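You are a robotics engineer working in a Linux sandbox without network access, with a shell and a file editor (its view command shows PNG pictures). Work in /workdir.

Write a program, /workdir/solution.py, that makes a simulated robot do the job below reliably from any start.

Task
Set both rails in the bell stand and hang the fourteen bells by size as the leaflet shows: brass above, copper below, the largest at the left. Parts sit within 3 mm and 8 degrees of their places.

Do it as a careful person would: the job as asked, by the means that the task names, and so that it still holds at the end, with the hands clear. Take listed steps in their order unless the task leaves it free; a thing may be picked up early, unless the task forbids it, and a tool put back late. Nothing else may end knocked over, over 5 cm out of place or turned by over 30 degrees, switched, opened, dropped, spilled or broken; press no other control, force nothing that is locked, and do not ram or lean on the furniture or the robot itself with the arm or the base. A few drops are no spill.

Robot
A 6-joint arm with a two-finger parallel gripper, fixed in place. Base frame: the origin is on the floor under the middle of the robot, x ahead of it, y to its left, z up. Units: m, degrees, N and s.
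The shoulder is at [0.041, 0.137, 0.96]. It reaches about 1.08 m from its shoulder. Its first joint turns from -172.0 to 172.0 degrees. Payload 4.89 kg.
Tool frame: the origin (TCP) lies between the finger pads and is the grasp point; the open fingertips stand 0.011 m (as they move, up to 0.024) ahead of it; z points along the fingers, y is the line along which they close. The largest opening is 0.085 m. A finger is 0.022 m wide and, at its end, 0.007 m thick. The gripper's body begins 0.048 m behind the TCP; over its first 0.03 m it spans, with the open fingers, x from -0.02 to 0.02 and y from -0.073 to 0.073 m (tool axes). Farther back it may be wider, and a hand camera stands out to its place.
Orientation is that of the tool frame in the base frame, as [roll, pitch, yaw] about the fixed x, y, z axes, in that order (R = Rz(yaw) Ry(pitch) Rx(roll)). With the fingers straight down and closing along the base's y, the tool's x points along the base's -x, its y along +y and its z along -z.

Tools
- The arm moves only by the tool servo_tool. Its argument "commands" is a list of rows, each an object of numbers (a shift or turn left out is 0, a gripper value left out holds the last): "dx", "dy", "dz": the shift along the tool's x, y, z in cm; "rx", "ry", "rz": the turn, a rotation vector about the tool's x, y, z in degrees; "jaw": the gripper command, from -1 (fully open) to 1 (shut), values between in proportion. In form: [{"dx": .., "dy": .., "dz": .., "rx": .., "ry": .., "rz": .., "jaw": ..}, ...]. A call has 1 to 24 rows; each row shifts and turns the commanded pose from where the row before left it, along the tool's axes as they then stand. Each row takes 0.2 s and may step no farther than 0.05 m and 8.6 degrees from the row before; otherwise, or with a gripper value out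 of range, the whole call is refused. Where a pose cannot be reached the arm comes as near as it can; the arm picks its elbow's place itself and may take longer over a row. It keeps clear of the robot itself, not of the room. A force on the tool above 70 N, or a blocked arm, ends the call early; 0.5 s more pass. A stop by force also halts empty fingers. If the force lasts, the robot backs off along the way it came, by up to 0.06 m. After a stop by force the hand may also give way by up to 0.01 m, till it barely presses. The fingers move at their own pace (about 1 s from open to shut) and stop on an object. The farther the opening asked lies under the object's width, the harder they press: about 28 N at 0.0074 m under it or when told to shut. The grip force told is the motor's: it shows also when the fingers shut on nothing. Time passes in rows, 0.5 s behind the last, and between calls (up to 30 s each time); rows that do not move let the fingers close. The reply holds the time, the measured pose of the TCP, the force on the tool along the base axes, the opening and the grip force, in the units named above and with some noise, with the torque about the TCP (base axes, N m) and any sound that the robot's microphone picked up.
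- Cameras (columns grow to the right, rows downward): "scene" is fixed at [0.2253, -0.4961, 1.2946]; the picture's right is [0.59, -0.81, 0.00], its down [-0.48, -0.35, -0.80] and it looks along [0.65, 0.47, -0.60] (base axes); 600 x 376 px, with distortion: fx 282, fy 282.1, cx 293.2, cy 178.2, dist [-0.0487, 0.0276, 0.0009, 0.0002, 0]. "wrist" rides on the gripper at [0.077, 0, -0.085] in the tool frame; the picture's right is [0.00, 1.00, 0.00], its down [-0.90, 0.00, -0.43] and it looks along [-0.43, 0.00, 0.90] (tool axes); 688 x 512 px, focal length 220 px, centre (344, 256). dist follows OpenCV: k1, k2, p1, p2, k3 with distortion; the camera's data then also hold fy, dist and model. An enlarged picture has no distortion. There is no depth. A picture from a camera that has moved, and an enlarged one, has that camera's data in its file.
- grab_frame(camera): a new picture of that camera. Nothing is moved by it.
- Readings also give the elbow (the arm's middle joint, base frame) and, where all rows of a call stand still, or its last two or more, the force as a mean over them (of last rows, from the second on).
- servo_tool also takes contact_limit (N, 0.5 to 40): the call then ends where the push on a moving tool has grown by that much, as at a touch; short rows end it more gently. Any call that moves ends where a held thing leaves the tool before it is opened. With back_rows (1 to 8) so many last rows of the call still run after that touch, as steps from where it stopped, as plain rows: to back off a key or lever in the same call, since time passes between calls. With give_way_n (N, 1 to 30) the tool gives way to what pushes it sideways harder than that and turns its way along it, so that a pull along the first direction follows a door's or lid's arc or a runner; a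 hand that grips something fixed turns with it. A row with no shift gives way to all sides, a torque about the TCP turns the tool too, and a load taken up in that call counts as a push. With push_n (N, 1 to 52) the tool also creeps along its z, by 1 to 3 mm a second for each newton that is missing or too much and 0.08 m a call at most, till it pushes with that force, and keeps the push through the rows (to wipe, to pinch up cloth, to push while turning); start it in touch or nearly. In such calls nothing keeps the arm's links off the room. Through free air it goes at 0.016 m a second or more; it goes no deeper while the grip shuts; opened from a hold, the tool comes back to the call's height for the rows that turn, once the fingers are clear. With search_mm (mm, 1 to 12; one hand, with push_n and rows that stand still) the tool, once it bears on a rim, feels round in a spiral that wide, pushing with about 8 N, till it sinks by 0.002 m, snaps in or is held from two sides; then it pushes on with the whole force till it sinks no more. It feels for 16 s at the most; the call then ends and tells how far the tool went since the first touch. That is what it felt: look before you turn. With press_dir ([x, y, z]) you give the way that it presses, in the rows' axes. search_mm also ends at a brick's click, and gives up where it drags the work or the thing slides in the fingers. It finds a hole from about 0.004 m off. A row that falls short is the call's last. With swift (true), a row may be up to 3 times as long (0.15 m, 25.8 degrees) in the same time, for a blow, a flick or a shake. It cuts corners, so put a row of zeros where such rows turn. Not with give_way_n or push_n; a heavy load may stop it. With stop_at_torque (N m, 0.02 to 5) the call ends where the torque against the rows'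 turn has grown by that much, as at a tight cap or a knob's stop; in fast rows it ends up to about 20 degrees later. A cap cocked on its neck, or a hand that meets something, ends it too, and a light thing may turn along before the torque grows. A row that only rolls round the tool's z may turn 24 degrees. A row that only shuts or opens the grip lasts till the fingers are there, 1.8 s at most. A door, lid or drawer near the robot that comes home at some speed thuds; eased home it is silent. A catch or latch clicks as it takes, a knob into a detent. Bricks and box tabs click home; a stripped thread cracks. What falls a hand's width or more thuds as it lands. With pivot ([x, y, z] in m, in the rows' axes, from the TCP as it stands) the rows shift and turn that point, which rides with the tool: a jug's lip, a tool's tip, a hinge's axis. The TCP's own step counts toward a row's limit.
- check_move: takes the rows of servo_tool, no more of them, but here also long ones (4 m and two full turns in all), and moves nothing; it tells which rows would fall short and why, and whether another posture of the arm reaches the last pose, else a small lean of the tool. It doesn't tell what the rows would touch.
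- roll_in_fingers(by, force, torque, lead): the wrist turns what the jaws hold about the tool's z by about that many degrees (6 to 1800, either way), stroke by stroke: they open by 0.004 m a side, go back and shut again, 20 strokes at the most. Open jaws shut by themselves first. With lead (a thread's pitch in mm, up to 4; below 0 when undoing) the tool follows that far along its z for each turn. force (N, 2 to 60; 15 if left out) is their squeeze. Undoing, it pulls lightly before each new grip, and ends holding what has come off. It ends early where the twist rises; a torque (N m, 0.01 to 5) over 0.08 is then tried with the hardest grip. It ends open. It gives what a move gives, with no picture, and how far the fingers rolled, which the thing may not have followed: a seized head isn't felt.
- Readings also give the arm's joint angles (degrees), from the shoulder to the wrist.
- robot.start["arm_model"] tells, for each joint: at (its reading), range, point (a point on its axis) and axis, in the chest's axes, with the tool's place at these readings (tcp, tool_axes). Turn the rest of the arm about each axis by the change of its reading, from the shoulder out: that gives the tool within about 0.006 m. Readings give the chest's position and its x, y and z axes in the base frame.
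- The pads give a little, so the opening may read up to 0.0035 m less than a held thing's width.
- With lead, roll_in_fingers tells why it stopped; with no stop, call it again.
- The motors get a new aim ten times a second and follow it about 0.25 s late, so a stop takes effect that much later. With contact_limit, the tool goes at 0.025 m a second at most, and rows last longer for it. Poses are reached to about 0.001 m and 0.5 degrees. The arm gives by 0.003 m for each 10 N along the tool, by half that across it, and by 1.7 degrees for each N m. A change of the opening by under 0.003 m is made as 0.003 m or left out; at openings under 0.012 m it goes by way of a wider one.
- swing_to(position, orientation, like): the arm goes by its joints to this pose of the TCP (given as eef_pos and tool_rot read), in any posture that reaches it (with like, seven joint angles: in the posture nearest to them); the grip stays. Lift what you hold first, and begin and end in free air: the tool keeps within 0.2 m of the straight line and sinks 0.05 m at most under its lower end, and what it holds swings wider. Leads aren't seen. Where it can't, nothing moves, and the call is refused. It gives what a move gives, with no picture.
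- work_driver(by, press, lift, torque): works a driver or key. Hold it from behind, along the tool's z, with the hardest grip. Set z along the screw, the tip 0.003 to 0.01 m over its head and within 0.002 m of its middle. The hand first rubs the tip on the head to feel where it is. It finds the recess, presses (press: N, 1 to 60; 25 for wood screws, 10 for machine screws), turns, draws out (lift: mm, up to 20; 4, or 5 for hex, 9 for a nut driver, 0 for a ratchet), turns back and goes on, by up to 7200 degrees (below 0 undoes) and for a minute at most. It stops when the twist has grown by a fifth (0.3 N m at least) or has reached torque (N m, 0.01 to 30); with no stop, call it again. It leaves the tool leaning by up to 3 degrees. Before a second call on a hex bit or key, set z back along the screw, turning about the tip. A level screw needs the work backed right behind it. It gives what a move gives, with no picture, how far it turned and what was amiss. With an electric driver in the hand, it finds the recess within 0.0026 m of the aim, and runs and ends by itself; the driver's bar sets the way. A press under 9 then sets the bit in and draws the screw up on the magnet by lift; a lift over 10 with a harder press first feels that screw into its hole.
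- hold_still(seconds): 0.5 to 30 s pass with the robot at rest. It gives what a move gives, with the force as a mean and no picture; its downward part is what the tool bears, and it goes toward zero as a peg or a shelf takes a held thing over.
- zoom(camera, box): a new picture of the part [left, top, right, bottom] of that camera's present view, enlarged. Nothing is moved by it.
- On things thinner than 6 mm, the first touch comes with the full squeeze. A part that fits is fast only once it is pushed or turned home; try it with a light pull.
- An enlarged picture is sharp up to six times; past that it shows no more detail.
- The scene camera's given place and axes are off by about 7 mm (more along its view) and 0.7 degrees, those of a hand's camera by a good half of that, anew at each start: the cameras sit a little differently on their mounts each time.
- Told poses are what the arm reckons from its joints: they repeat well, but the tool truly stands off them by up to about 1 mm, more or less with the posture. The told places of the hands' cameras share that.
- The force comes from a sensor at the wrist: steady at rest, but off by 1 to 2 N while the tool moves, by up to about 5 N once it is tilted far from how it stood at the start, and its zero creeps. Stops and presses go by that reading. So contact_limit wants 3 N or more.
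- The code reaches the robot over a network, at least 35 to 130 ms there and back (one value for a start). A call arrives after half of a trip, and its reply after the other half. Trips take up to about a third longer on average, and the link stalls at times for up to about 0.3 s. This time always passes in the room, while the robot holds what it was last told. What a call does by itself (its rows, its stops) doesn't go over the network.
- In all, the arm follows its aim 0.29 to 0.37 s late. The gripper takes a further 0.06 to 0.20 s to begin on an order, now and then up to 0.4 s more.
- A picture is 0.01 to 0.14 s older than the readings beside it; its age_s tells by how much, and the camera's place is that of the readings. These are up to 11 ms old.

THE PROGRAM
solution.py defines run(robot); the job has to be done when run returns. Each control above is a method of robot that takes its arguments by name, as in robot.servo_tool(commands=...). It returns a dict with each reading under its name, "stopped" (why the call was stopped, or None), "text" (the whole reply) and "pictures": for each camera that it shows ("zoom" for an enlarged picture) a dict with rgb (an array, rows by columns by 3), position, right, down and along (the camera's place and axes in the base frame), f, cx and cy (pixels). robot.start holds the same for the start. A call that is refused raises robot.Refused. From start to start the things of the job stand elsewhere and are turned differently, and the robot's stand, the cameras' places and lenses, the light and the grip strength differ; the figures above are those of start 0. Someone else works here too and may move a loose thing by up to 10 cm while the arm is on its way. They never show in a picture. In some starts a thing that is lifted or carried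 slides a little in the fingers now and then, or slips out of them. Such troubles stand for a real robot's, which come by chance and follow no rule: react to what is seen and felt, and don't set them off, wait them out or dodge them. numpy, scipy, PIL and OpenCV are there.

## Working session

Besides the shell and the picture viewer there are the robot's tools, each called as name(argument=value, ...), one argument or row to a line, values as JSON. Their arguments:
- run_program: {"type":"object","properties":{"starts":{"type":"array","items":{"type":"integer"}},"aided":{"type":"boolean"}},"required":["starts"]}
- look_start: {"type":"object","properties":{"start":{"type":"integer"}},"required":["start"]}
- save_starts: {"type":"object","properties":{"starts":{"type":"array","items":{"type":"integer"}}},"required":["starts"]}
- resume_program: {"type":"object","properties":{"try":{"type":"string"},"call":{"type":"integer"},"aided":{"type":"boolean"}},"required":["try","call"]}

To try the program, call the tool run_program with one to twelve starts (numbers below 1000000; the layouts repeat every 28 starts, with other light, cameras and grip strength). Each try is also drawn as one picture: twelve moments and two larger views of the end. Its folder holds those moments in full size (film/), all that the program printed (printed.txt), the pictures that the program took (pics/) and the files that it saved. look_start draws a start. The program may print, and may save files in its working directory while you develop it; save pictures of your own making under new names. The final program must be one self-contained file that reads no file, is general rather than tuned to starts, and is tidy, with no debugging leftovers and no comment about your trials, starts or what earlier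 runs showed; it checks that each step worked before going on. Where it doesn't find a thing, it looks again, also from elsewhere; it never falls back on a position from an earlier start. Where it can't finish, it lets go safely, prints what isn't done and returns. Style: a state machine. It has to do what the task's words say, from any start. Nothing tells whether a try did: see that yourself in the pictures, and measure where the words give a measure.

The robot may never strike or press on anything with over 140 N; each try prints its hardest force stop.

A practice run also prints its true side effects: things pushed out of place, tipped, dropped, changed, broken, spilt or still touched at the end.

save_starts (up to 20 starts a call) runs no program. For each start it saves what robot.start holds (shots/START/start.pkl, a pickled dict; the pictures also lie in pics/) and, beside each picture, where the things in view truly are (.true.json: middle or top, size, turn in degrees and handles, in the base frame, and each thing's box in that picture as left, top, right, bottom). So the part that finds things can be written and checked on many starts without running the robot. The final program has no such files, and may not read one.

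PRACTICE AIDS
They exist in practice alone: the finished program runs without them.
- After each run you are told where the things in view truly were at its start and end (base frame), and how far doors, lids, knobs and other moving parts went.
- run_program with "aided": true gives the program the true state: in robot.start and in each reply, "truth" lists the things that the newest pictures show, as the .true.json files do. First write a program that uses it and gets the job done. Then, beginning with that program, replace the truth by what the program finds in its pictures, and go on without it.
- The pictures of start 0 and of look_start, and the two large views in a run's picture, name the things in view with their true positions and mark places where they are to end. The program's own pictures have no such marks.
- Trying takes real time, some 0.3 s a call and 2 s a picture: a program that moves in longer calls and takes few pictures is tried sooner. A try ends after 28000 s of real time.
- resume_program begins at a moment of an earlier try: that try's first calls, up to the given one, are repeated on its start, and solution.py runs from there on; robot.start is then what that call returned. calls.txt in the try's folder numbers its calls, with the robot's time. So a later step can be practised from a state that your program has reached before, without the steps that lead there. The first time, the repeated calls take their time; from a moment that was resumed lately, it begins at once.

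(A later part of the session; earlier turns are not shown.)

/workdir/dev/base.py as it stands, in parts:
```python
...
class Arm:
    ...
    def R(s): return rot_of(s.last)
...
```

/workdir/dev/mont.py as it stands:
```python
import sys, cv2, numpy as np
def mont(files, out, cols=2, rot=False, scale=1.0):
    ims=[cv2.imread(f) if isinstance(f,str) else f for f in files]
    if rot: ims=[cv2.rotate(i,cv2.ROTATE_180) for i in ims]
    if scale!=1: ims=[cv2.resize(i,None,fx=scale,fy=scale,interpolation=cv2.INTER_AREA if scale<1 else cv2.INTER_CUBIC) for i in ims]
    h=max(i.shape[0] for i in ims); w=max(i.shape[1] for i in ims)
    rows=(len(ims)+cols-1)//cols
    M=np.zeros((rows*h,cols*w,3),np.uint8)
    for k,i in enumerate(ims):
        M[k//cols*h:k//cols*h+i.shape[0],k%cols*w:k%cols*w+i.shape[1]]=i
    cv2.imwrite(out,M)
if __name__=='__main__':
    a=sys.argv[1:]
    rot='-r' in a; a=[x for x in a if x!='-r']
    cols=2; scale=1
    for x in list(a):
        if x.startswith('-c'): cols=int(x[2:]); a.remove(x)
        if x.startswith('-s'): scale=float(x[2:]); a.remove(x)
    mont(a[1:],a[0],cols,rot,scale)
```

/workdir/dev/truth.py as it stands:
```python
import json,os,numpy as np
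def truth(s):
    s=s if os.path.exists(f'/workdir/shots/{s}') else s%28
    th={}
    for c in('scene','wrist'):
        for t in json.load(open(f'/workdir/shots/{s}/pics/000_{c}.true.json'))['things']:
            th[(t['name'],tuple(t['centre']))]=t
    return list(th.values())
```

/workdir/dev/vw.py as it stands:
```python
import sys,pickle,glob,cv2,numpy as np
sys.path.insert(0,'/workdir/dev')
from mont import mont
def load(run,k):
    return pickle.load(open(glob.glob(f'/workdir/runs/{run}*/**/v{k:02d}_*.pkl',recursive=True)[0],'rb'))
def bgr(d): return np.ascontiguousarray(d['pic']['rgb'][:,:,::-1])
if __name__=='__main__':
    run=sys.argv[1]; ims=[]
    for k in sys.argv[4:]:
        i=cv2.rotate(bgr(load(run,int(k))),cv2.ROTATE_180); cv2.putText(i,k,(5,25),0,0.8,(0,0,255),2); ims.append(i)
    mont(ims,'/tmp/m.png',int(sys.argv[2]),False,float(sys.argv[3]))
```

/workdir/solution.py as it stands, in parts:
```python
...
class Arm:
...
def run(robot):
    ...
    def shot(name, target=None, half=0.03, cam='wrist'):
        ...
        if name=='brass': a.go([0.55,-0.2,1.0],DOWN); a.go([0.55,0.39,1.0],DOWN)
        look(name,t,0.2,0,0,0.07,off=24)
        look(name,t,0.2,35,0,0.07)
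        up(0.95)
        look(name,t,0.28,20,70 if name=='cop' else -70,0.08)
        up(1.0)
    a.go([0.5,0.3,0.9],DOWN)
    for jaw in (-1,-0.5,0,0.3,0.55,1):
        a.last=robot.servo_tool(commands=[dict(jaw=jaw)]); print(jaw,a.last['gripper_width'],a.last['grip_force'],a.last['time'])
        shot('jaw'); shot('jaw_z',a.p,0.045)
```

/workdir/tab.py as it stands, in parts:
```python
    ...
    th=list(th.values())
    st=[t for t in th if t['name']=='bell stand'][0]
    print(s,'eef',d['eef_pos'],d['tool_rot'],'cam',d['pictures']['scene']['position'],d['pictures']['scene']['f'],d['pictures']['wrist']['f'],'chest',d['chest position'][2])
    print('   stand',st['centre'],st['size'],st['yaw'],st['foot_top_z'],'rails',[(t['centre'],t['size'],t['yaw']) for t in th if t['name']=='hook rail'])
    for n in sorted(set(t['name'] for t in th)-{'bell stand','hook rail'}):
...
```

```bash
mkdir -p /workdir/src && cd /workdir && cat > src/10_geometry.py <<'E'
import itertools
from dataclasses import dataclass, field

import cv2
import numpy as np
from scipy import ndimage
from scipy.optimize import linear_sum_assignment
from scipy.spatial.transform import Rotation

MM = 0.001
EX, EY, EZ = np.eye(3)


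# ------------------------------------------------------------------ geometry

def unit(v):
    return v / (np.linalg.norm(v, axis=-1, keepdims=True) + 1e-12)


def turn(axis, degrees):
    return Rotation.from_rotvec(np.radians(degrees) * np.asarray(axis, float)).as_matrix()


def frame(position=(0, 0, 0), axes=None):
    pose = np.eye(4)
    pose[:3, 3] = position
    if axes is not None:
        pose[:3, :3] = axes
    return pose


def inverse(pose):
    return frame(-pose[:3, :3].T @ pose[:3, 3], pose[:3, :3].T)


def apply(pose, points):
    return np.asarray(points, float) @ pose[:3, :3].T + pose[:3, 3]


def shifted(pose, by):
    """The pose moved along the base axes."""
    return frame(by) @ pose


def nudged(pose, step):
    """The pose moved by step[:3] and turned about its origin by step[3:] (base axes)."""
    return frame(pose[:3, 3] + step[:3], Rotation.from_rotvec(step[3:]).as_matrix() @ pose[:3, :3])


def difference(pose, other):
    """The step that nudges other into pose."""
    spin = Rotation.from_matrix(pose[:3, :3] @ other[:3, :3].T).as_rotvec()
    return np.r_[pose[:3, 3] - other[:3, 3], spin]


def apart(pose, other):
    """Distance and angle (degrees) between two poses."""
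    step = difference(pose, other)
    return np.linalg.norm(step[:3]), np.degrees(np.linalg.norm(step[3:]))


def bearing(v):
    return np.degrees(np.arctan2(v[1], v[0]))


def angle_between(a, b):
    return np.degrees(np.arccos(np.clip(unit(a) @ unit(b), -1, 1)))


def wrapped(degrees, period=360.0):
    return (degrees + period / 2) % period - period / 2


def leeway(shift_mm, turn_degrees):
    """How far a pose may be off: three shifts and three turns."""
    return np.r_[np.broadcast_to(shift_mm, 3) * MM, np.radians(np.broadcast_to(turn_degrees, 3))]


def box(x, y, z):
    """Lower and upper corner of a box that is given by three spans in mm."""
    return np.sort(np.array([x, y, z], float), axis=1).T * MM


def behind_boxes(eye, points, boxes, grow):
    """Which points the boxes, grown by so much, hide from the eye."""
    rays = (points - eye)[:, None, :]
    rays = np.where(abs(rays) < 1e-9, 1e-9, rays)
    a, b = (boxes[:, 0] - grow - eye) / rays, (boxes[:, 1] + grow - eye) / rays
    enter, leave = np.minimum(a, b).max(2), np.maximum(a, b).min(2)
    return ((enter < leave) & (enter < 1) & (leave > 0)).any(1)


def gap_to_boxes(points, boxes):
    """Distance of each point to the nearest box, below zero inside one."""
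    out = np.maximum(boxes[:, 0] - points[:, None], points[:, None] - boxes[:, 1])
    return (np.linalg.norm(np.maximum(out, 0), axis=2) + np.minimum(out.max(2), 0)).min(1)


def along_lines(lines, spacing):
    """Evenly spread points on straight lines, and the lines' directions there."""
    lines = np.asarray(lines, float)
    spans = lines[:, 1] - lines[:, 0]
    lengths = np.linalg.norm(spans, axis=1) + 1e-12
    ends = np.cumsum(lengths)
    marks = np.arange(spacing / 2, ends[-1], spacing)
    which = np.searchsorted(ends, marks)
    short = (ends[which] - marks) / lengths[which]
    return lines[which, 1] - spans[which] * short[:, None], unit(spans[which])


def box_edges(corners, axes=(0, 1, 2)):
    lines = []
    for axis in axes:
        for sides in itertools.product((0, 1), repeat=2):
            lines.append([corners[np.insert(sides, axis, end), range(3)] for end in (0, 1)])
    return lines


def joined(*outlines):
    return tuple(np.concatenate(part) for part in zip(*outlines))


def wire_outline(eye, core, directions, radius):
    """Both visible borders of a round wire."""
    across = radius * unit(np.cross(directions, core - eye))
    return np.r_[core + across, core - across], np.r_[directions, directions]
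E
cat > src/20_parts.py <<'E'


# ------------------------------------------------------------------ the parts
# Each part gives its outline in its own frame: the edge points that can be seen
# from an eye, with the edges' directions. x points to the back, y to the left.

class Stand:
    """Origin: on the table under the middle of the board."""

    BOARD = box((-71.5, 71.5), (-220, 220), (0, 24))
    POSTS = {"brass": (50.5, 211.0), "copper": (-14.5, 111.0)}     # x and top, mm
    SLOT_DEPTH = 24.0

    def __init__(self):
        solids, shafts, crowns = [self.BOARD], [], []
        for (x, top), side in itertools.product(self.POSTS.values(), (1, -1)):
            floor = top - self.SLOT_DEPTH
            inner, end, lip, outer = (side * y for y in (190.5, 205.4, 208.4, 212.4))
            solids.append(box((x - 15, x + 15), (inner, side * 212), (24, floor)))
            shafts += box_edges(solids[-1], axes=[2])
            solids.append(box((x - 15.4, x + 15.4), (end, outer), (floor, top - 4.5)))
            solids.append(box((x - 15.4, x + 15.4), (lip, outer), (floor, top)))
            crowns += [[(x - 15.4, y, top), (x + 15.4, y, top)] for y in (lip, outer)]
            for way in (1, -1):
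                wall, rim, face = (x + way * d for d in (8.4, 11.4, 15.4))
                solids.append(box((wall, face), (inner, end), (floor, top - 4.5)))
                solids.append(box((rim, face), (inner, end), (floor, top)))
                crowns += [[(at, inner, top), (at, end, top)] for at in (rim, face)]
                crowns += [[(face, y, floor), (face, y, top)] for y in (inner, outer)]
                crowns += [[(rim, inner, top), (face, inner, top)],
                           [(face, lip, top), (face, outer, top)],
                           [(wall, inner, floor), (wall, inner, top - 4.5)]]
        self.solids = np.array(solids)
        self.edges = joined(along_lines(box_edges(self.BOARD), 8 * MM), along_lines(shafts, 6 * MM),
                            along_lines(np.array(crowns) * MM, 2 * MM))

    def outline(self, eye):
        points, directions = self.edges
        seen = ~behind_boxes(eye, points, self.solids, -0.2 * MM)
        return points[seen], directions[seen]

    def seat(self, metal):
        """Where the rail for this metal's bells belongs."""
        x, top = self.POSTS[metal]
        return frame(np.array([x, 0, top - self.SLOT_DEPTH]) * MM + Rail.BAR[1, 2] * EZ)


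class Rail:
    """Origin: the middle of the bar. The hooks point to the front."""

    BAR = box((-8, 8), (-205, 205), (-11, 11))
    HOOK = np.array([(-8, 0, -3), (-26, 0, -6), (-41.5, 0, 3)]) * MM       # root, bend, tip
    HOOK_RADIUS = 1.6 * MM
    PITCH = 54 * MM

    def __init__(self):
        self.solids = self.BAR[None]
        self.edges = joined(along_lines(box_edges(self.BAR, axes=[1]), 8 * MM),
                            along_lines(box_edges(self.BAR, axes=[0, 2]), 3 * MM))
        hooks = [self.hook(rank) for rank in range(7)]
        self.wires = along_lines([hook[i:i + 2] for hook in hooks for i in (0, 1)], 3 * MM)

    def hook(self, rank):
        """Root, bend and tip of a hook, counted from the left."""
        return self.HOOK + (3 - rank) * self.PITCH * EY

    def outline(self, eye):
        hooks = np.array([self.hook(rank) for rank in range(7)])
        sight = hooks[:, 2] - eye
        across = unit(np.cross(hooks[:, 2] - hooks[:, 1], sight))
        tips = hooks[:, 2] + self.HOOK_RADIUS * unit(np.cross(sight, across))
        points, directions = joined(self.edges, wire_outline(eye, *self.wires, self.HOOK_RADIUS),
                                    (tips, across))
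        seen = ~behind_boxes(eye, points, self.solids, -0.2 * MM)
        return points[seen], directions[seen]


class Bell:
    """Origin: the middle of the ring. x goes through the ring, the body hangs along -z."""

    RING, WIRE = 8.9 * MM, 1.9 * MM

    def __init__(self, metal, rank):
        self.metal, self.rank = metal, rank
        self.name = f"{metal} bell {rank + 1}"
        size = ((48 if metal == "brass" else 46) - 4 * rank) * MM
        height = 0.95 * size
        self.drop = height + 10.5 * MM          # from the ring's middle to the mouth
        if metal == "brass":
            around = np.radians(np.arange(0, 360, 10))
            section = np.c_[np.cos(around), np.sin(around)] * size / 2
            profile = self.BP
        else:
            section = np.array([(1, 1), (-1, 1), (-1, -1), (1, -1)]) * (self.CD, 1) * size / 2
            profile = self.CP
        self.levels = np.array([np.c_[section * wide, np.full(len(section), high * height - self.drop)]
                                for wide, high in profile])
        self.body = self.levels.reshape(-1, 3)
        around = np.radians(np.arange(-60, 241, 12))
        self.ring = self.RING * np.c_[0 * around, np.cos(around), np.sin(around)]
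        self.ring_directions = np.c_[0 * around, -np.sin(around), np.cos(around)]
    BP=[(1.0, 0.0), (1.0, 0.06), (0.55, 0.8), (0.42, 0.93), (0.15, 1.0)]
    CP=[(1.0, 0.0), (0.62, 0.93), (0.52, 1.0)]
    CD=0.7

    def body_outline(self, eye):
        sight = unit(self.body.mean(0) - eye)
        side = unit(np.cross(sight, (0.3, 0.5, 0.1)))
        rays = self.body - eye
        flat = np.c_[rays @ side, rays @ np.cross(sight, side)] / (rays @ sight)[:, None]
        rim = self.body[cv2.convexHull(np.float32(flat * 1000), returnPoints=False)[:, 0]]
        return along_lines(np.stack([rim, np.roll(rim, -1, axis=0)], axis=1), self.drop / 24)

    def ring_outline(self, eye):
        points, directions = wire_outline(eye, self.ring, self.ring_directions, self.WIRE)
        cores = self.ring - eye
        missed_by = (cores ** 2).sum(1) - (unit(points - eye) @ cores.T) ** 2
        seen = missed_by.min(1) > (0.9 * self.WIRE) ** 2
        return points[seen], directions[seen]

    def outline(self, eye):
        return joined(self.body_outline(eye), self.ring_outline(eye))


STAND, RAIL = Stand(), Rail()
METALS = ("brass", "copper")
BELLS = [Bell(metal, rank) for metal in METALS for rank in range(7)]


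# ------------------------------------------------------------------ the hand

FULL_OPENING = 85 * MM
FINGERS_DOWN = np.diag([-1.0, 1.0, -1.0])


def fingertip(opening):
    """How far the fingertips stand ahead of the TCP; they swing on links."""
    return np.sqrt((57.15 * MM) ** 2 - (opening / 2 - 4.9 * MM) ** 2) - 32.9 * MM


def hand_boxes(opening):
    """Fingers, links, body, and last the camera, in the tool frame."""
    half, tip = opening / 2 / MM, fingertip(opening) / MM
    boxes = []
    for side in (1, -1):
        boxes += [box((-11, 11), (side * half, side * (half + 7.5)), (tip - 38, tip)),
                  box((-8, 8), (side * (half + 2), side * (half + 14)), (tip - 45, tip - 8)),
                  box((-19, 19), (side * (half + 1), side * (half + 17)), (tip - 64, tip - 40)),
                  box((-13, 13), (side * (half + 2), side * (half + 34)), (tip - 64, tip - 42)),
                  box((-19, 19), (side * 7, side * (half + 18)), (-75, tip - 60)),
                  box((-14, 14), (side * 7, side * (45 + 0.6 * half)), (-60, tip - 58))]
    boxes += [box((-20, 20), (-64 - 0.22 * half, 64 + 0.22 * half), (-100, -50)),
              box((-39, 39), (-43, 43), (-200, -86)),
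              box((-56, -30), (-20, 20), (-127, -87)),
              box((30, 100), (-16, 16), (-126, -78))]
    return np.array(boxes)
E
cat > src/30_vision.py <<'E'


# ------------------------------------------------------------------ pictures

class Shot:
    """A picture of the wrist camera, with the poses of camera and tool."""

    def __init__(self, picture, camera, tool, opening):
        self.rgb = np.asarray(picture["rgb"])
        self.f = float(picture["f"])
        self.centre = np.array([picture["cx"], picture["cy"]]) - 0.5
        self.size = np.array(self.rgb.shape[1::-1])
        self.camera, self.tool, self.opening = camera, tool, opening
        self.screens = [(inverse(tool), hand_boxes(opening)[:-1], 1.0 * MM)]
        self.log = np.log(cv2.GaussianBlur(np.float32(self.rgb), (0, 0), 0.8) + 16)
        self.slopes = [cv2.Sobel(self.log, cv2.CV_32F, *order, scale=0.125) for order in ((1, 0), (0, 1))]

    @property
    def eye(self):
        return self.camera[:3, 3]

    def project(self, points):
        """Pixels and depths of points of the base frame."""
        local = (points - self.eye) @ self.camera[:3, :3]
        depth = np.maximum(local[..., 2], 1e-4)
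        return self.centre + self.f * local[..., :2] / depth[..., None], depth

    def shows(self, points):
        pixels, _ = self.project(points)
        seen = ((pixels > 2) & (pixels < self.size - 3)).all(1)
        for into, boxes, grow in self.screens:
            seen[seen] = ~behind_boxes(apply(into, self.eye), apply(into, points[seen]), boxes, grow)
        return seen

    def edge_strength(self, pixels, normals):
        """0 to 1: how plainly an edge with that normal runs through each pixel."""
        gx, gy = (sample(slope, pixels) for slope in self.slopes)
        nx, ny = np.float32(normals[..., :1]), np.float32(normals[..., 1:])
        across, along = (colour_step(g) for g in (gx * nx + gy * ny, gx * ny - gy * nx))
        strength = np.maximum(across - along, 0)
        return strength / (strength + 0.03)


def sample(image, pixels):
    return cv2.remap(image, np.float32(pixels), None, cv2.INTER_LINEAR)


def colour_step(slope):
    """Size of a step in log colour; a change of hue counts more than one of light."""
    r, g, b = np.moveaxis(slope, -1, 0)
    return np.sqrt(((r + g + b) / 3) ** 2 + (r - g) ** 2 + ((r + g) / 2 - b) ** 2)


class EdgeSearch:
    """The edges that a picture holds on short lines across a part's outline."""

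    def __init__(self, outline, pose, shot, reach):
        points, directions = outline(apply(inverse(pose), shot.eye))
        points, directions = apply(pose, points), directions @ pose[:3, :3].T
        seen = shot.shows(points)
        self.points, self.whole, self.count = points[seen], len(points), int(seen.sum())
        if not self.count:
            return
        pixels, depth = shot.project(self.points)
        self.normals = unit(np.cross(directions[seen], self.points - shot.eye))
        flat = (self.normals @ shot.camera[:3, :3])[:, :2]
        self.pixel = depth / shot.f * np.linalg.norm(flat, axis=1)        # metres to a pixel
        flat = unit(flat)[:, None]
        span = int(np.clip(reach / np.median(self.pixel), 3, 60))
        steps = np.arange(-span - 1, span + 2)
        strength = shot.edge_strength(pixels[:, None] + steps[:, None] * flat, flat)
        before, here, after = strength[:, :-2], strength[:, 1:-1], strength[:, 2:]
        peaks = np.where((here > before) & (here >= after), here, 0)
        exact = steps[1:-1] + 0.5 * (after - before) / np.maximum(2 * here - before - after, 1e-6)
        best = np.argsort(-peaks, axis=1)[:, :6]
        self.strength = np.take_along_axis(peaks, best, 1)
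        self.offsets = np.take_along_axis(exact, best, 1) * self.pixel[:, None]

    def levers(self, origin):
        """How each outline point moves across the outline as its part is nudged."""
        return np.c_[self.normals, np.cross(self.points - origin, self.normals)]

    def pull(self, moved, blur):
        """Offset of the likeliest edge for each point, and how well it fits (0 to 1)."""
        blur = np.maximum(blur, 0.8 * self.pixel)[:, None]
        fit = self.strength * np.exp(-0.5 * np.minimum(((self.offsets - moved[:, None]) / blur) ** 2, 50))
        best = fit.argmax(1)[:, None]
        return np.take_along_axis(self.offsets, best, 1)[:, 0], np.take_along_axis(fit, best, 1)[:, 0]


def settle(searches, levers, off_prior, freedom, reach):
    """The step of the unknowns that lays the outlines on the edges."""
    step = np.zeros(len(freedom))
    for blur in reach * np.array([0.6, 0.45, 0.3, 0.2]):
        matrix, vector = np.diag(freedom ** -2.0), -off_prior / freedom ** 2
        for search, lever in zip(searches, levers):
            offsets, fit = search.pull(lever @ step, blur)
            weights = fit ** 2 / (4 * (blur ** 2 + search.pixel ** 2))
            matrix = matrix + lever.T @ (lever * weights[:, None])
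            vector = vector + lever.T @ (weights * offsets)
        step = np.linalg.solve(matrix, vector)
    return step


def edge_searches(outline, pose, shots, reach):
    return [search for search in (EdgeSearch(outline, pose, shot, reach) for shot in shots) if search.count]


def support(outline, pose, shots, blur=0.5 * MM):
    """0 to 1: how well the pictures bear out a part at this pose."""
    searches = edge_searches(outline, pose, shots, 3 * blur)
    fits = [search.pull(np.zeros(search.count), blur)[1] for search in searches]
    return sum(fit.sum() for fit in fits) / max(sum(map(len, fits)), 30)


def align(outline, pose, shots, freedom, reaches=(6, 3, 1.5), prior=None):
    """Fits a part's pose to the edges of the pictures. Returns it with its support."""
    prior = pose if prior is None else prior
    for reach in np.array(reaches) * MM:
        searches = edge_searches(outline, pose, shots, reach)
        levers = [search.levers(pose[:3, 3]) for search in searches]
        pose = nudged(pose, settle(searches, levers, difference(pose, prior), freedom, reach))
    return pose, support(outline, pose, shots)
E
cat > dev/lib.py <<'E'
import sys,glob,pickle,os,time; sys.path.insert(0,'/workdir/dev')
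for _f in sorted(glob.glob('/workdir/src/[0-9]*.py')): exec(compile(open(_f).read(),_f,'exec'))
from vw import load
from mont import mont
from truth import truth
np.set_printoptions(suppress=True,linewidth=180,precision=4)
NOM=frame([0.0765,0,-0.085],np.array([[0,1,0],[-0.9025,0,-0.4307],[-0.4307,0,0.9025]]).T)
def told(p): return frame(p['position'],Rotation.from_matrix(np.array([p[k] for k in('right','down','along')]).T).as_matrix())
def mk(d,he):
    p=d['pic']; T=told(p); l=d['last']
    return Shot(p,T@nudged(np.eye(4),he),frame(l['eef_pos'],Rotation.from_euler('xyz',l['tool_rot'],degrees=True).as_matrix()),l['gripper_width'])
def draw(shot,items,scale=1,rot=True):
    im=np.ascontiguousarray(shot.rgb[:,:,::-1])
    if scale!=1: im=cv2.resize(im,None,fx=scale,fy=scale,interpolation=cv2.INTER_CUBIC)
    for k,(o,pose) in enumerate(items):
        P=apply(pose,o(apply(inverse(pose),shot.eye))[0]); P=P[shot.shows(P)]
        for u in (shot.project(P)[0]+.5)*scale-.5: cv2.circle(im,tuple(np.int32(np.round(u*16))),14,(0,255,0),-1,cv2.LINE_AA,4)
    return cv2.rotate(im,cv2.ROTATE_180) if rot else im
def true_bells(th):
    out=[]
    for t in th:
        if t['name'].endswith('bell'):
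            m=t['name'].split()[0]; r=int(round(((48 if m=='brass' else 47)-t['size'][0]*1000)/4)); b=BELLS[r+7*(m!='brass')]
            out.append((b,frame([*t['centre'][:2],t['foot_top_z'][0]+b.drop],turn(EZ,t['yaw']+90))))
    return out
E
cat > dev/t1.py <<'E'
exec(open('/workdir/dev/lib.py').read())
HE=np.array([-0.76,-1.8,0.91,6.54,3.27,-6.27])*1e-3
S={k:mk(load('005',k),HE) for k in range(6,63) if k not in(37,38)}
print((inverse(S[6].tool)@told(load('005',6)['pic'])))
for ks in ([6,7,8],[9,10,11],[12,13,14],[15,16,17],[18,19,20],[21,22,23],[24],range(6,25)):
    t=time.time();p,s=align(STAND.outline,frame([0.735,0.04,0.74]),[S[k] for k in ks],leeway(10,(0.01,0.01,3))); print(ks,p[:3,3],bearing(p[:3,0]),s,time.time()-t)
st=p
for ks in ([25,26],[27,28,29,30],[31,32],[33,34,35,36],range(25,37)):
    p,s=align(RAIL.outline,frame([0.5225,0.04,0.769],turn(EZ,2)),[S[k] for k in ks],leeway(10,3)); print(ks,p[:3,3],np.degrees(difference(p,np.eye(4))[3:]),s)
ra=p
B=[]
for b,p0 in true_bells(truth(0)):
    p,s=align(b.outline,p0,[S[k] for k in range(39,51)],leeway(5,(0.01,0.01,10))); print(b.name,difference(p,p0)[:3]*1000,np.degrees(difference(p,p0)[5]),s); B.append((b.outline,p))
mont([draw(S[12],[(STAND.outline,st)]),draw(S[29],[(RAIL.outline,ra)]),draw(S[42],B),draw(S[48],B)],'/tmp/m.png')
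E
python3 dev/t1.py
```

```text
[[-0.0015 -0.9032 -0.4292  0.0762]
 [ 1.     -0.0011 -0.0013 -0.0002]
 [ 0.0007 -0.4292  0.9032 -0.0852]
 [ 0.      0.      0.      1.    ]]
[6, 7, 8] [0.7349 0.0402 0.7397] -0.028557118749757464 0.6243000513627762 0.05868816375732422
[9, 10, 11] [0.7347 0.0404 0.7402] -0.08161155007128654 0.6752503638069505 0.06072711944580078
[12, 13, 14] [0.7335 0.0403 0.7398] -0.46284524783460723 0.674959223046302 0.0545353889465332
[15, 16, 17] [0.7354 0.0394 0.7398] -0.107836636451812 0.6247011281159205 0.058429718017578125
[18, 19, 20] [0.7354 0.0394 0.7398] -0.07138514309789429 0.6180243766424792 0.060361623764038086
[21, 22, 23] [0.734  0.0395 0.7402] 0.23704793744988972 0.6530571129057945 0.05489802360534668
[24] [0.7356 0.0378 0.7359] 0.41982860316369497 0.46714801984552806 0.0213320255279541
range(6, 25) [0.735  0.0399 0.7403] 0.006683494433302307 0.5671495975722178 0.34392356872558594
[25, 26] [0.5222 0.0397 0.774 ] [0.1326 0.1049 1.742 ] 0.6080948392088019
[27, 28, 29, 30] [0.5228 0.0404 0.768 ] [1.2826 0.321  1.8791] 0.5759057320840822
[31, 32] [0.5218 0.0398 0.7707] [ 0.336  -0.601   1.9516] 0.5208152746032357
[33, 34, 35, 36] [0.5225 0.0397 0.7699] [-0.8325 -0.1454  1.7109] 0.5924170226106806
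range(25, 37) [0.5225 0.0397 0.7703] [0.1919 0.3911 1.7504] 0.5041597834165447
brass bell 1 [ 0.8727 -0.704  -0.5363] 0.24825786336401492 0.5853935122546562
brass bell 2 [ 0.865  -0.4004 -0.1876] -0.19812166404282291 0.5709056110551318
brass bell 3 [ 1.0083 -0.5569 -0.0797] -1.69626526852894 0.5502878245513744
brass bell 4 [ 0.6496 -0.1944  0.0185] 0.3482504255789224 0.6058262440772139
brass bell 5 [ 0.522  -0.4172  0.0574] -0.3220714409499496 0.602939383075089
brass bell 6 [ 0.9013 -0.9732 -0.0848] 0.17555972443357545 0.5576009264252053
brass bell 7 [ 0.9667 -0.2572  0.1864] -2.110506442998158 0.6494939509784114
copper bell 1 [ 0.198  -0.2199 -0.1881] 0.14029022476611838 0.628105126417936
copper bell 2 [ 0.4358  0.5305 -0.627 ] 1.4465103855451045 0.6120373378359697
copper bell 3 [ 0.7681  0.0564 -0.6922] -0.6375671814481105 0.5714574854080838
copper bell 4 [ 0.5133 -0.2844 -0.6565] 0.04226817966705643 0.5927899211436767
copper bell 5 [ 0.5514 -0.2011 -0.362 ] -0.7407745386400773 0.6214265683083535
copper bell 6 [ 0.4372  0.2106 -0.8031] 1.0212895461931517 0.5735966692931626
```

View /tmp/m.png

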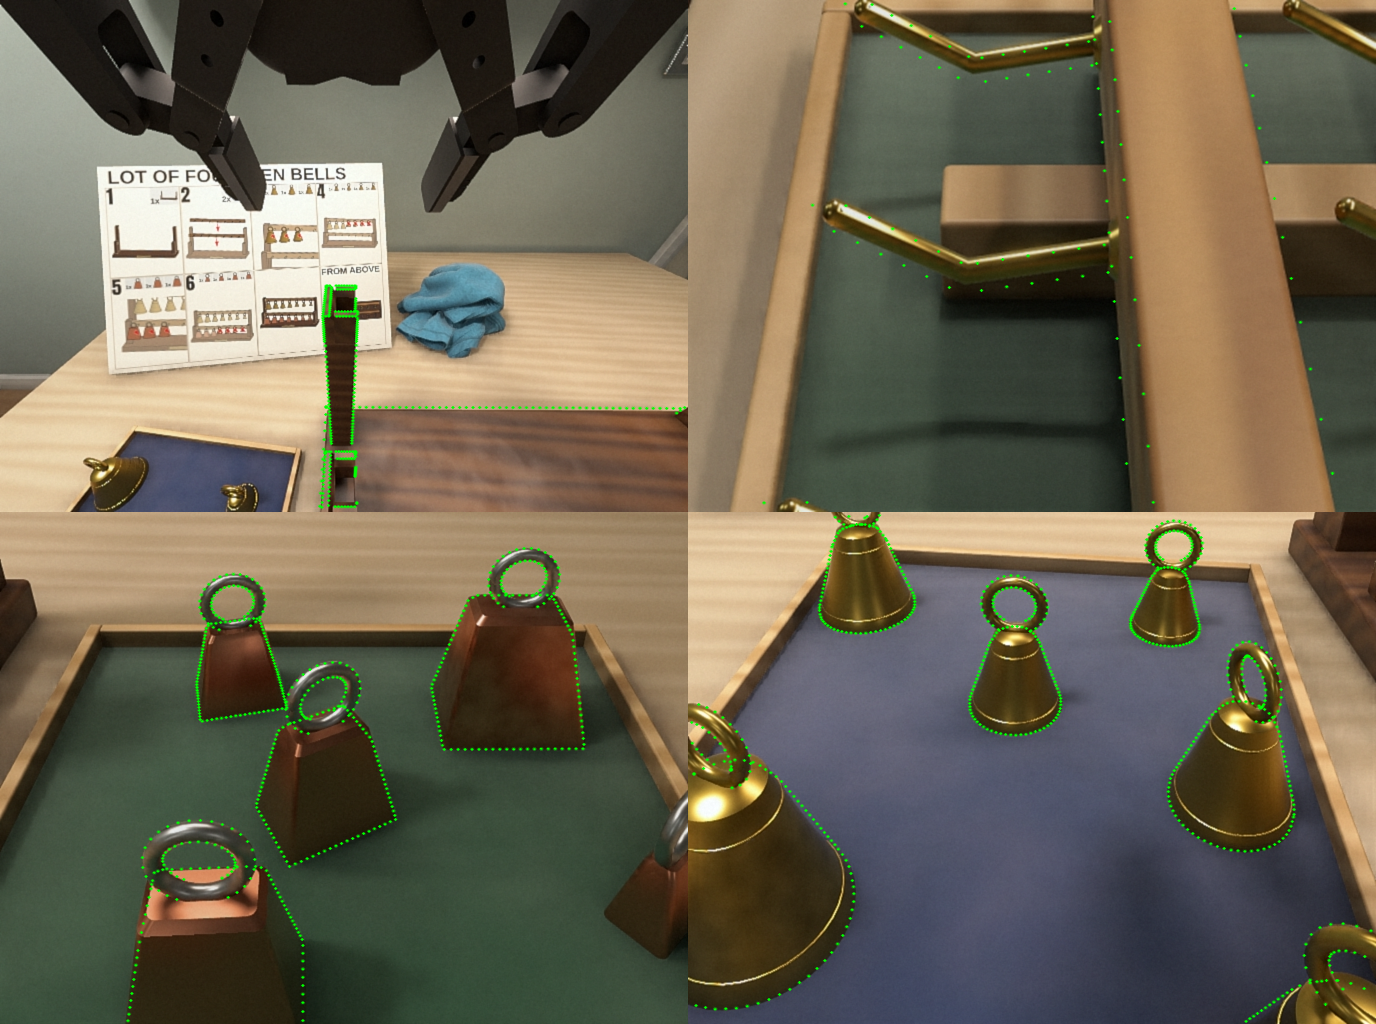

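```bash
cd /workdir && cat > dev/t2.py <<'E'
exec(open('/workdir/dev/lib.py').read())
from scipy.optimize import minimize
HE=np.array([-0.76,-1.8,0.91,6.54,3.27,-6.27])*1e-3
S={k:mk(load('005',k),HE) for k in range(6,63) if k not in(37,38)}
def coord(fun,x,steps,rounds,refit):
    x=np.array(x,float)
    for r in range(rounds):
        fun(x); refit()
        best=fun(x)
        for i in range(len(x)):
            for sg in(1,-1):
                while True:
                    y=x.copy(); y[i]+=sg*steps[i]*(0.6**(r//2)); v=fun(y)
                    if v>best: best,x=v,y
                    else: break
    fun(x); print(x,best); return x
# rail
G=[[25,26],[27,28,29,30],[31,32],[33,34,35,36],[51,52]]
P={(i,j):frame([0.5225+0.06*j,0.04+0.002*j,0.7693],turn(EZ,1.8)) for i in range(5) for j in (0,1)}
P0=dict(P); R=[RAIL]
def refit():
    for (i,j) in P: P[i,j]=align(R[0].outline,P[i,j],[S[k] for k in G[i]],leeway((3,3,0.03),(0.05,0.02,1)),(3,1.5),prior=P0[i,j])[0]
def fun(x):
    Rail.HOOK=np.array([(-8,0,x[0]),(x[1],0,x[2]),(x[3],0,x[4])])*MM; Rail.HOOK_RADIUS=x[5]*MM; Rail.PITCH=x[6]*MM; Rail.BAR=box((-x[7],x[7]),(-x[8],x[8]),(-x[9],x[9]))
    R[0]=Rail()
    return np.mean([support(R[0].outline,P[i,j],[S[k] for k in G[i]]) for i,j in P])
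coord(fun,[-2.5,-26,-5.5,-41.5,3,1.6,54,8,205,11],[.4,.4,.4,.4,.4,.1,.3,.2,.3,.2],6,refit)
print([p[:3,3] for p in P.values()])
ims=[draw(S[29],[(R[0].outline,P[1,0])]),draw(S[35],[(R[0].outline,P[3,0])])]
for metal,G in(('brass',[[45,46],[47,48],[49,50]]),('copper',[[39,40],[41,42],[43,44]])):
    TB=[(b,p) for b,p in true_bells(truth(0)) if b.metal==metal]
    P={(i,b.rank):p for i in range(3) for b,p in TB}; BB={}
    def refit():
        for (i,j) in P:
            p=P[i,j].copy(); p[2,3]=0.746+BB[j].drop
            P[i,j]=align(BB[j].outline,p,[S[k] for k in G[i]],leeway((3,3,0.1),(0.02,0.02,5)),(3,1.5))[0]
    def fun(x):
        Bell.RING,Bell.WIRE=x[0]*MM,x[1]*MM
        if metal=='brass': Bell.BP=[(x[2],0),(x[3],x[4]),(x[5],x[6]),(x[7],0.93),(x[8],1)]
        else: Bell.CP=[(x[2],0),(x[3],x[4]),(x[5],x[6])]; Bell.CD=x[7]
        for r in range(7): BB[r]=Bell(metal,r)
        return np.mean([support(BB[j].outline,P[i,j],[S[G[i][1]]],0.4*MM) for i,j in P])
    if metal=='brass': coord(fun,[8.9,1.9,1,1,.06,.55,.8,.42,.15],[.1,.1,.01,.01,.02,.02,.02,.02,.04],6,refit)
    else: coord(fun,[8.9,1.9,1,.62,.93,.52,1,.7],[.1,.1,.01,.02,.02,.02,.01,.01],6,refit)
mont(ims,'/tmp/m.png')
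E
time python3 dev/t2.py
```

```text
[ -2.644 -26.16   -5.74  -41.5     2.36    0.368  55.2     7.872 204.82   10.68 ] 0.6361964551569551
[array([0.5226, 0.0399, 0.7693]), array([0.5824, 0.0416, 0.7693]), array([0.5226, 0.0397, 0.7693]), array([0.5823, 0.0418, 0.7693]), array([0.5224, 0.04  , 0.7693]), array([0.582 , 0.0419, 0.7693]), array([0.5226, 0.0404, 0.7693]), array([0.5826, 0.0419, 0.7693]), array([0.5224, 0.0397, 0.7693]), array([0.582 , 0.0414, 0.7693])]
[8.9  1.64 1.01 0.97 0.06 0.49 0.82 0.44 0.11] 0.5028667953545709
[8.876 1.7   1.016 0.62  0.91  0.572 0.99  0.7  ] 0.4215050503028588
real	0m10.067s
user	0m9.683s
sys	0m0.531s
```

View /tmp/m.png

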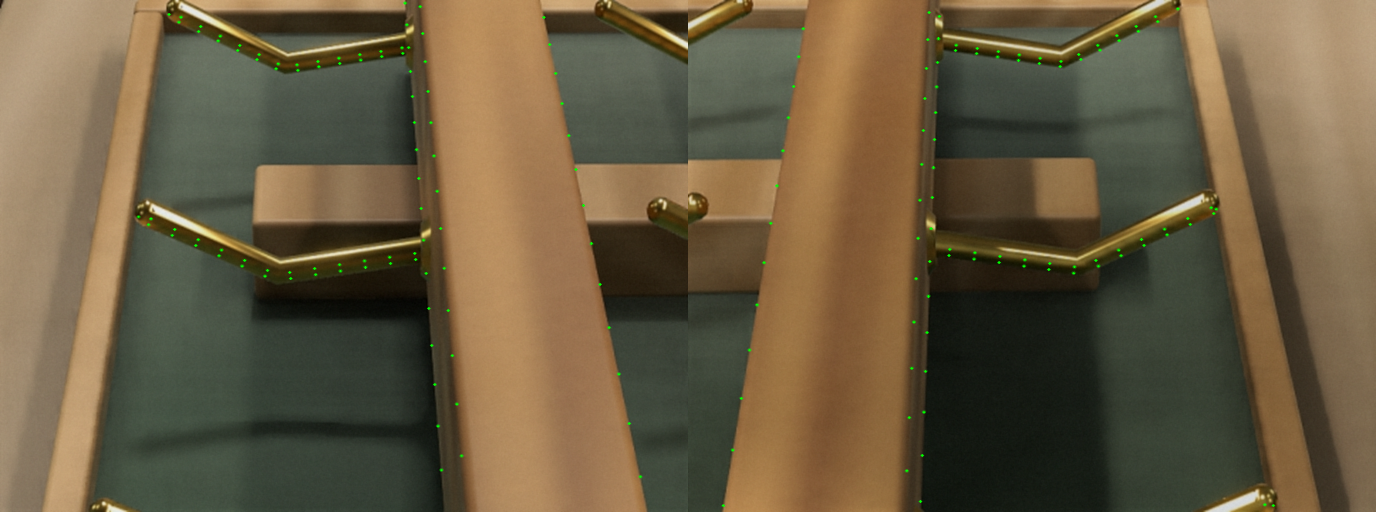

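```bash
cd /workdir && sed -i 's/coord(fun,\[-2.5,-26,-5.5,-41.5,3,1.6,54,8,205,11\],\[.4,.4,.4,.4,.4,.1,.3,.2,.3,.2\],6,refit)/coord(fun,[-2,-26,-5,-41.5,3.5,1.5,55,8,205,11],[.4,.4,.4,.4,.4,0,.1,.2,.3,.2],6,refit)/' dev/t2.py && python3 dev/t2.py | head -1
```

```text
[ -1.584 -26.32   -4.344 -41.1     3.212   1.5    55.516   7.8   203.62   10.72 ] 0.701882260904753
```

View /tmp/m.png

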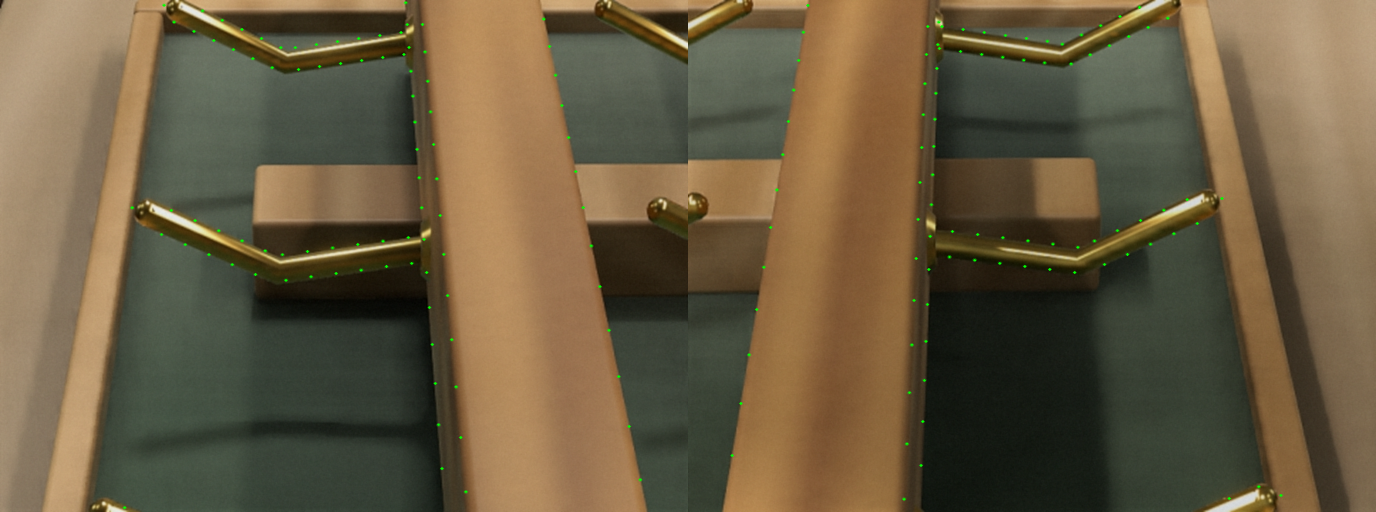

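```bash
cd /workdir && python3 - <<'E'
import re
f='src/20_parts.py'; s=open(f).read()
s=s.replace("[(-8, 0, -3), (-26, 0, -6), (-41.5, 0, 3)]","[(-8, 0, -1.6), (-26.2, 0, -4.3), (-41.2, 0, 3.2)]").replace("HOOK_RADIUS = 1.6","HOOK_RADIUS = 1.5").replace("PITCH = 54 ","PITCH = 55.5 ")
s=s.replace("box((-8, 8), (-205, 205), (-11, 11))","box((-7.9, 7.9), (-204.8, 204.8), (-10.9, 10.9))").replace("8.9 * MM, 1.9 * MM","8.9 * MM, 1.7 * MM")
s=s.replace("profile = self.BP","profile = [(1.01, 0.0), (0.97, 0.06), (0.5, 0.82), (0.43, 0.93), (0.12, 1.0)]").replace("profile = self.CP","profile = [(1.015, 0.0), (0.62, 0.91), (0.56, 1.0)]").replace("self.CD","0.7")
s=re.sub(r"    (BP|CP|CD)=.*\n","",s)
open(f,'w').write(s)
E
cat > dev/exp1.py <<'E'
import pickle
class Arm:
    def __init__(s, robot):
        s.r=robot; s.last=robot.start; s.aim=s.pose; s.k=0
    @property
    def pose(s): return frame(s.last['eef_pos'],Rotation.from_euler('xyz',s.last['tool_rot'],degrees=True).as_matrix())
    def go(s,*poses,w=None,step=0.04,still=0,tag='',**kw):
        rows=[]
        for T in poses:
            d,a=apart(T,s.aim); n=max(1,int(np.ceil(max(d/step,a/8)))); st=difference(T,s.aim); T0=s.aim
            for i in range(1,n+1):
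                N=nudged(T0,st*i/n); v=difference(inverse(s.aim)@N,np.eye(4)); s.aim=N
                rows.append(dict(zip(('dx','dy','dz','rx','ry','rz'),map(float,np.r_[v[:3]*100,np.degrees(v[3:])]))))
        rows+=[{'dx':0.0} for _ in range(still)]
        if w is not None: rows[0]['jaw']=1-2*w/0.085
        for i in range(0,len(rows),24):
            s.last=s.r.servo_tool(commands=rows[i:i+24],**kw)
            if s.last['stopped']: print('STOP',s.last['stopped'],s.last['text']); s.aim=s.pose; break
        s.rep(tag)
    def rep(s,tag):
        e=difference(s.pose,s.aim); l=s.last
        print(tag,l['time'],l['eef_pos'],'err',(e[:3]*1000).round(1),np.degrees(e[3:]).round(2),'F',l['force'],l['ft_torque'],'w',l['gripper_width'],l['grip_force'],{k:v for k,v in l.items() if k not in s.r.start and 'joints allow' not in k})
    def jaw(s,w):
        s.last=s.r.servo_tool(commands=[{'jaw':1-2*w/0.085}]); s.rep('jaw')
    def shot(s,name,box=None,cam='wrist'):
        r=s.r.zoom(camera=cam,box=box) if box else s.r.grab_frame(camera=cam)
        pickle.dump(dict(pic=list(r['pictures'].values())[0],truth=r.get('truth'),last={k:v for k,v in s.last.items() if k!='pictures'}),open(f'v{s.k:02d}_{name}.pkl','wb')); print('shot',s.k,name); s.k+=1
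        return r
def run(robot):
    np.set_printoptions(suppress=True)
    a=Arm(robot); th=robot.start['truth']
    st=[t for t in th if t['name']=='bell stand'][0]; S=frame([*st['centre'][:2],0.74],turn(EZ,st['yaw']+90))
    rails=sorted([t for t in th if t['name']=='hook rail'],key=lambda t:-t['centre'][0])
    for t,m in zip(rails,METALS):
        Rl=frame(t['centre'],turn(EZ,t['yaw']+90))@frame([0.0175,0,0])
        G=frame([0,-0.02775,-0.007+fingertip(0.016)],turn(EZ,90)@FINGERS_DOWN)
        a.go(shifted(Rl@G,0.1*EZ),w=0.036,tag='over'); a.go(still=2,tag='still');a.go(Rl@G,step=0.02,tag='at'); a.jaw(0)
        a.go(shifted(Rl@G,0.04*EZ),step=0.01,still=3,tag='lift'); a.shot('rail')
        T=S@STAND.seat(m)@G
        a.go(shifted(Rl@G,(T[2,3]+0.05-(Rl@G)[2,3])*EZ),shifted(T,0.05*EZ),shifted(T,0.03*EZ),step=0.03,still=2,tag='above'); a.shot('rail')
        a.go(shifted(T,-0.005*EZ),step=0.003,contact_limit=6,tag='down'); a.go(still=3,tag='rest'); a.jaw(0.036)
        a.go(shifted(T,0.06*EZ),step=0.02,tag='up'); r=a.shot('rail'); print([t for t in r['truth'] if t['name']=='hook rail'])
        a.go(frame([0.6,0,1.02],T[:3,:3]))
    bells=[]
    for t in th:
        if t['name'].endswith('bell'):
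            m=t['name'].split()[0]; r=int(round(((48 if m=='brass' else 47)-t['size'][0]*1000)/4)); b=BELLS[r+7*(m!='brass')]
            bells.append((b,frame([*t['centre'][:2],t['foot_top_z'][0]+b.drop],turn(EZ,wrapped(t['yaw']+90,180)))))
    for b,B in bells:
        if b.rank in(2,3,4): continue
        G=frame(axes=turn(EY,-22)@FINGERS_DOWN)@frame([0,0,0.005-fingertip(0.021)])
        a.go(shifted(B@G,0.2*EZ),w=0.04); a.go(shifted(B@G,0.03*EZ),still=1,tag='pre'); a.shot('pre',[264,230,424,350])
        a.go(B@G,step=0.01,still=1,tag='at'); a.jaw(0); a.shot('held',[264,240,424,360])
        a.go(shifted(B@G,0.08*EZ),step=0.015,still=3,tag='lift'); r=a.shot('held',[264,240,424,360]); print([t for t in r['truth'] if np.linalg.norm(t['centre']-a.pose[:3,3])<0.06])
        root,bend,tip=RAIL.hook(b.rank); Rl=S@STAND.seat(b.metal)
        at=lambda p: Rl@frame(p)@G
        pre=at(tip-0.06*EX); a.go(shifted(B@G,(max(pre[2,3],0.92)-(B@G)[2,3])*EZ), frame([pre[0,3]-0.03,B[1,3],max(pre[2,3],0.92)],pre[:3,:3]),frame([*pre[:2,3],max(pre[2,3],0.92)],pre[:3,:3]),pre)
        a.go(at(tip-0.012*EX),step=0.015,still=1,tag='front'); a.shot('front',[264,240,424,360])
        a.go(at(tip),at(bend),at(bend-0.004*EZ),step=0.004,contact_limit=5,still=2,tag='on'); a.shot('on',[264,240,424,360])
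        a.jaw(0.034); a.go(at(bend-0.004*EZ)@frame([0,0,-0.02]),at(bend-0.05*EX+0.015*EZ),step=0.01,tag='back'); r=a.shot('hung',[244,230,444,380]); print([t for t in r['truth'] if np.linalg.norm(t['centre']-apply(Rl,bend))<0.04],apply(Rl,bend))
        a.go(frame([*pre[:2,3],max(pre[2,3],0.92)],pre[:3,:3]),frame([pre[0,3]-0.03,B[1,3],0.98],pre[:3,:3]))
E
cat src/[123]0*.py dev/exp1.py > solution.py
```

```text
(no output)
```

run_program(
  starts=[0],
  aided=true,
)

```text
start 0: the program ran to its end; ended at 234 s after 148 calls; force stops 0; side effects: none; picture: runs/006_start0/film.png
truly, at the start (base frame, m): bell stand middle [0.735, 0.04, 0.845], turned -90.0 degrees; hook rail middle [0.505, 0.039, 0.769], turned -88.0 degrees; hook rail middle [0.565, 0.041, 0.769], turned -88.0 degrees; brass cone bell middle [0.6, 0.459, 0.779], turned 66.0 degrees; brass cone bell middle [0.551, 0.336, 0.778], turned 46.0 degrees; brass cone bell middle [0.744, 0.46, 0.776], turned -99.0 degrees; brass cone bell middle [0.637, 0.33, 0.774], turned -163.0 degrees; brass cone bell middle [0.681, 0.395, 0.772], turned -96.0 degrees; brass cone bell middle [0.73, 0.335, 0.77], turned -96.0 degrees; brass cone bell middle [0.534, 0.434, 0.768], turned 93.0 degrees; copper cow bell middle [0.735, -0.367, 0.779], turned -90.0 degrees; copper cow bell middle [0.559, -0.265, 0.777], turned -98.0 degrees; copper cow bell middle [0.639, -0.283, 0.775], turned -87.0 degrees; copper cow bell middle [0.693, -0.306, 0.773], turned -62.0 degrees; copper cow bell middle [0.746, -0.275, 0.771], turned -76.0 degrees; copper cow bell middle [0.54, -0.357, 0.769], turned -90.0 degrees
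truly, at the end (base frame, m): bell stand middle [0.735, 0.04, 0.845], turned -90.0 degrees; hook rail middle [0.703, 0.04, 0.836], turned -90.0 degrees; hook rail middle [0.768, 0.041, 0.936], turned -90.0 degrees; brass cone bell middle [0.762, 0.152, 0.905], turned 92.0 degrees; brass cone bell middle [0.759, -0.128, 0.914], turned 74.0 degrees; copper cow bell middle [0.695, 0.152, 0.805], turned -85.0 degrees; copper cow bell middle [0.639, -0.283, 0.775], turned -87.0 degrees; copper cow bell middle [0.693, -0.306, 0.773], turned -62.0 degrees; copper cow bell middle [0.746, -0.275, 0.771], turned -76.0 degrees; copper cow bell middle [0.695, -0.072, 0.813], turned -90.0 degrees; copper cow bell middle [0.661, -0.39, 0.767], turned -49.0 degrees; cow bell tray middle [0.635, -0.312, 0.747], turned -90.0 degrees
-2.4, 0.1, 0.5] [-0.04, -0.31, 0.02] w 0.0335 0.1 {'mean force': [-2.31, 0.07, 0.33]}
back 205.3 [0.6373, 0.1515, 0.8698] err [0.1 0.5 3.6] [-0.18 -0.5   0.02] F [-2.2, -0.6, 0.1] [0.06, -0.29, 0.06] w 0.0335 0.0 {}
shot 41 hung
[{'name': 'copper cow bell', 'centre': [0.694, 0.153, 0.805], 'size': [0.043, 0.031, 0.061], 'yaw': -84.0, 'tilt': 1, 'foot_top_z': [0.774, 0.836]}] [0.6943 0.151  0.8336]
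 208.8 [0.582, -0.2645, 0.9837] err [-0.2  0.5  3.7] [-0.09 -0.4   0.06] F [-2.3, 0.1, 0.0] [-0.03, -0.33, 0.01] w 0.0335 0.0 {}
 210.2 [0.5324, -0.3565, 1.0019] err [-0.5  0.5  3.1] [ 0.  -0.5  0.1] F [-1.8, 0.0, -0.8] [-0.03, -0.29, 0.02] w 0.0397 0.0 {}
pre 212.2 [0.5339, -0.3573, 0.8321] err [ 1.  -0.3  3.3] [-0.09 -0.4   0.06] F [-1.9, 0.3, 0.2] [-0.05, -0.26, 0.02] w 0.0397 0.0 {}
shot 42 pre
at 214.1 [0.5339, -0.3569, 0.8022] err [1.  0.1 3.4] [-0.09 -0.4   0.06] F [-2.5, 0.2, 0.4] [-0.04, -0.32, 0.02] w 0.0397 0.1 {}
jaw 215.7 [0.5339, -0.3569, 0.8022] err [1.  0.1 3.4] [-0.09 -0.4   0.06] F [-2.3, -0.4, 0.4] [0.05, -0.29, 0.06] w 0.0208 28.0 {'mean force': [-2.25, -0.11, 0.43]}
shot 43 held
lift 218.3 [0.5337, -0.3568, 0.8828] err [0.8 0.2 4. ] [-0.09 -0.4   0.06] F [-2.1, 0.4, -0.4] [-0.08, -0.3, -0.01] w 0.0208 27.4 {'mean force': [-2.18, 0.06, -0.37]}
shot 44 held
[{'name': 'copper cow bell', 'centre': [0.54, -0.357, 0.849], 'size': [0.027, 0.019, 0.046], 'yaw': -90.0, 'tilt': 0, 'foot_top_z': [0.826, 0.872]}]
 222.1 [0.6126, -0.0703, 0.8631] err [0.4 0.7 4.4] [-0.09 -0.4   0.06] F [-2.2, -0.2, 0.1] [0.02, -0.29, 0.04] w 0.0208 28.3 {}
front 223.8 [0.6607, -0.0704, 0.8629] err [0.5 0.6 4.2] [-0.09 -0.4   0.06] F [-2.3, -0.1, -0.4] [-0.01, -0.33, 0.04] w 0.0208 27.8 {}
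shot 45 front
on 227.3 [0.6876, -0.0705, 0.8522] err [0.4 0.5 5. ] [-0.09 -0.4   0.06] F [-2.4, -0.2, 0.1] [0.01, -0.31, 0.04] w 0.0208 27.6 {'mean force': [-2.36, -0.25, -0.03]}
shot 46 on
jaw 228.8 [0.6876, -0.0705, 0.8523] err [0.4 0.5 5.1] [-0.09 -0.4   0.06] F [-2.4, -0.4, 0.3] [0.04, -0.31, 0.06] w 0.0335 0.0 {'mean force': [-2.32, -0.22, 0.15]}
back 231.0 [0.6379, -0.0707, 0.8706] err [0.7 0.3 4.4] [-0.09 -0.5   0.06] F [-1.6, 0.2, 0.5] [-0.04, -0.21, 0.0] w 0.0335 0.0 {}
shot 47 hung
[{'name': 'copper cow bell', 'centre': [0.695, -0.072, 0.813], 'size': [0.027, 0.019, 0.046], 'yaw': -90.0, 'tilt': 1, 'foot_top_z': [0.789, 0.836]}] [ 0.6943 -0.071   0.8336]
 233.9 [0.5824, -0.3564, 0.985] err [0.2 0.6 5. ] [ 0.  -0.4  0.1] F [-2.3, 0.4, -0.2] [-0.06, -0.32, -0.01] w 0.0335 0.2 {}
```

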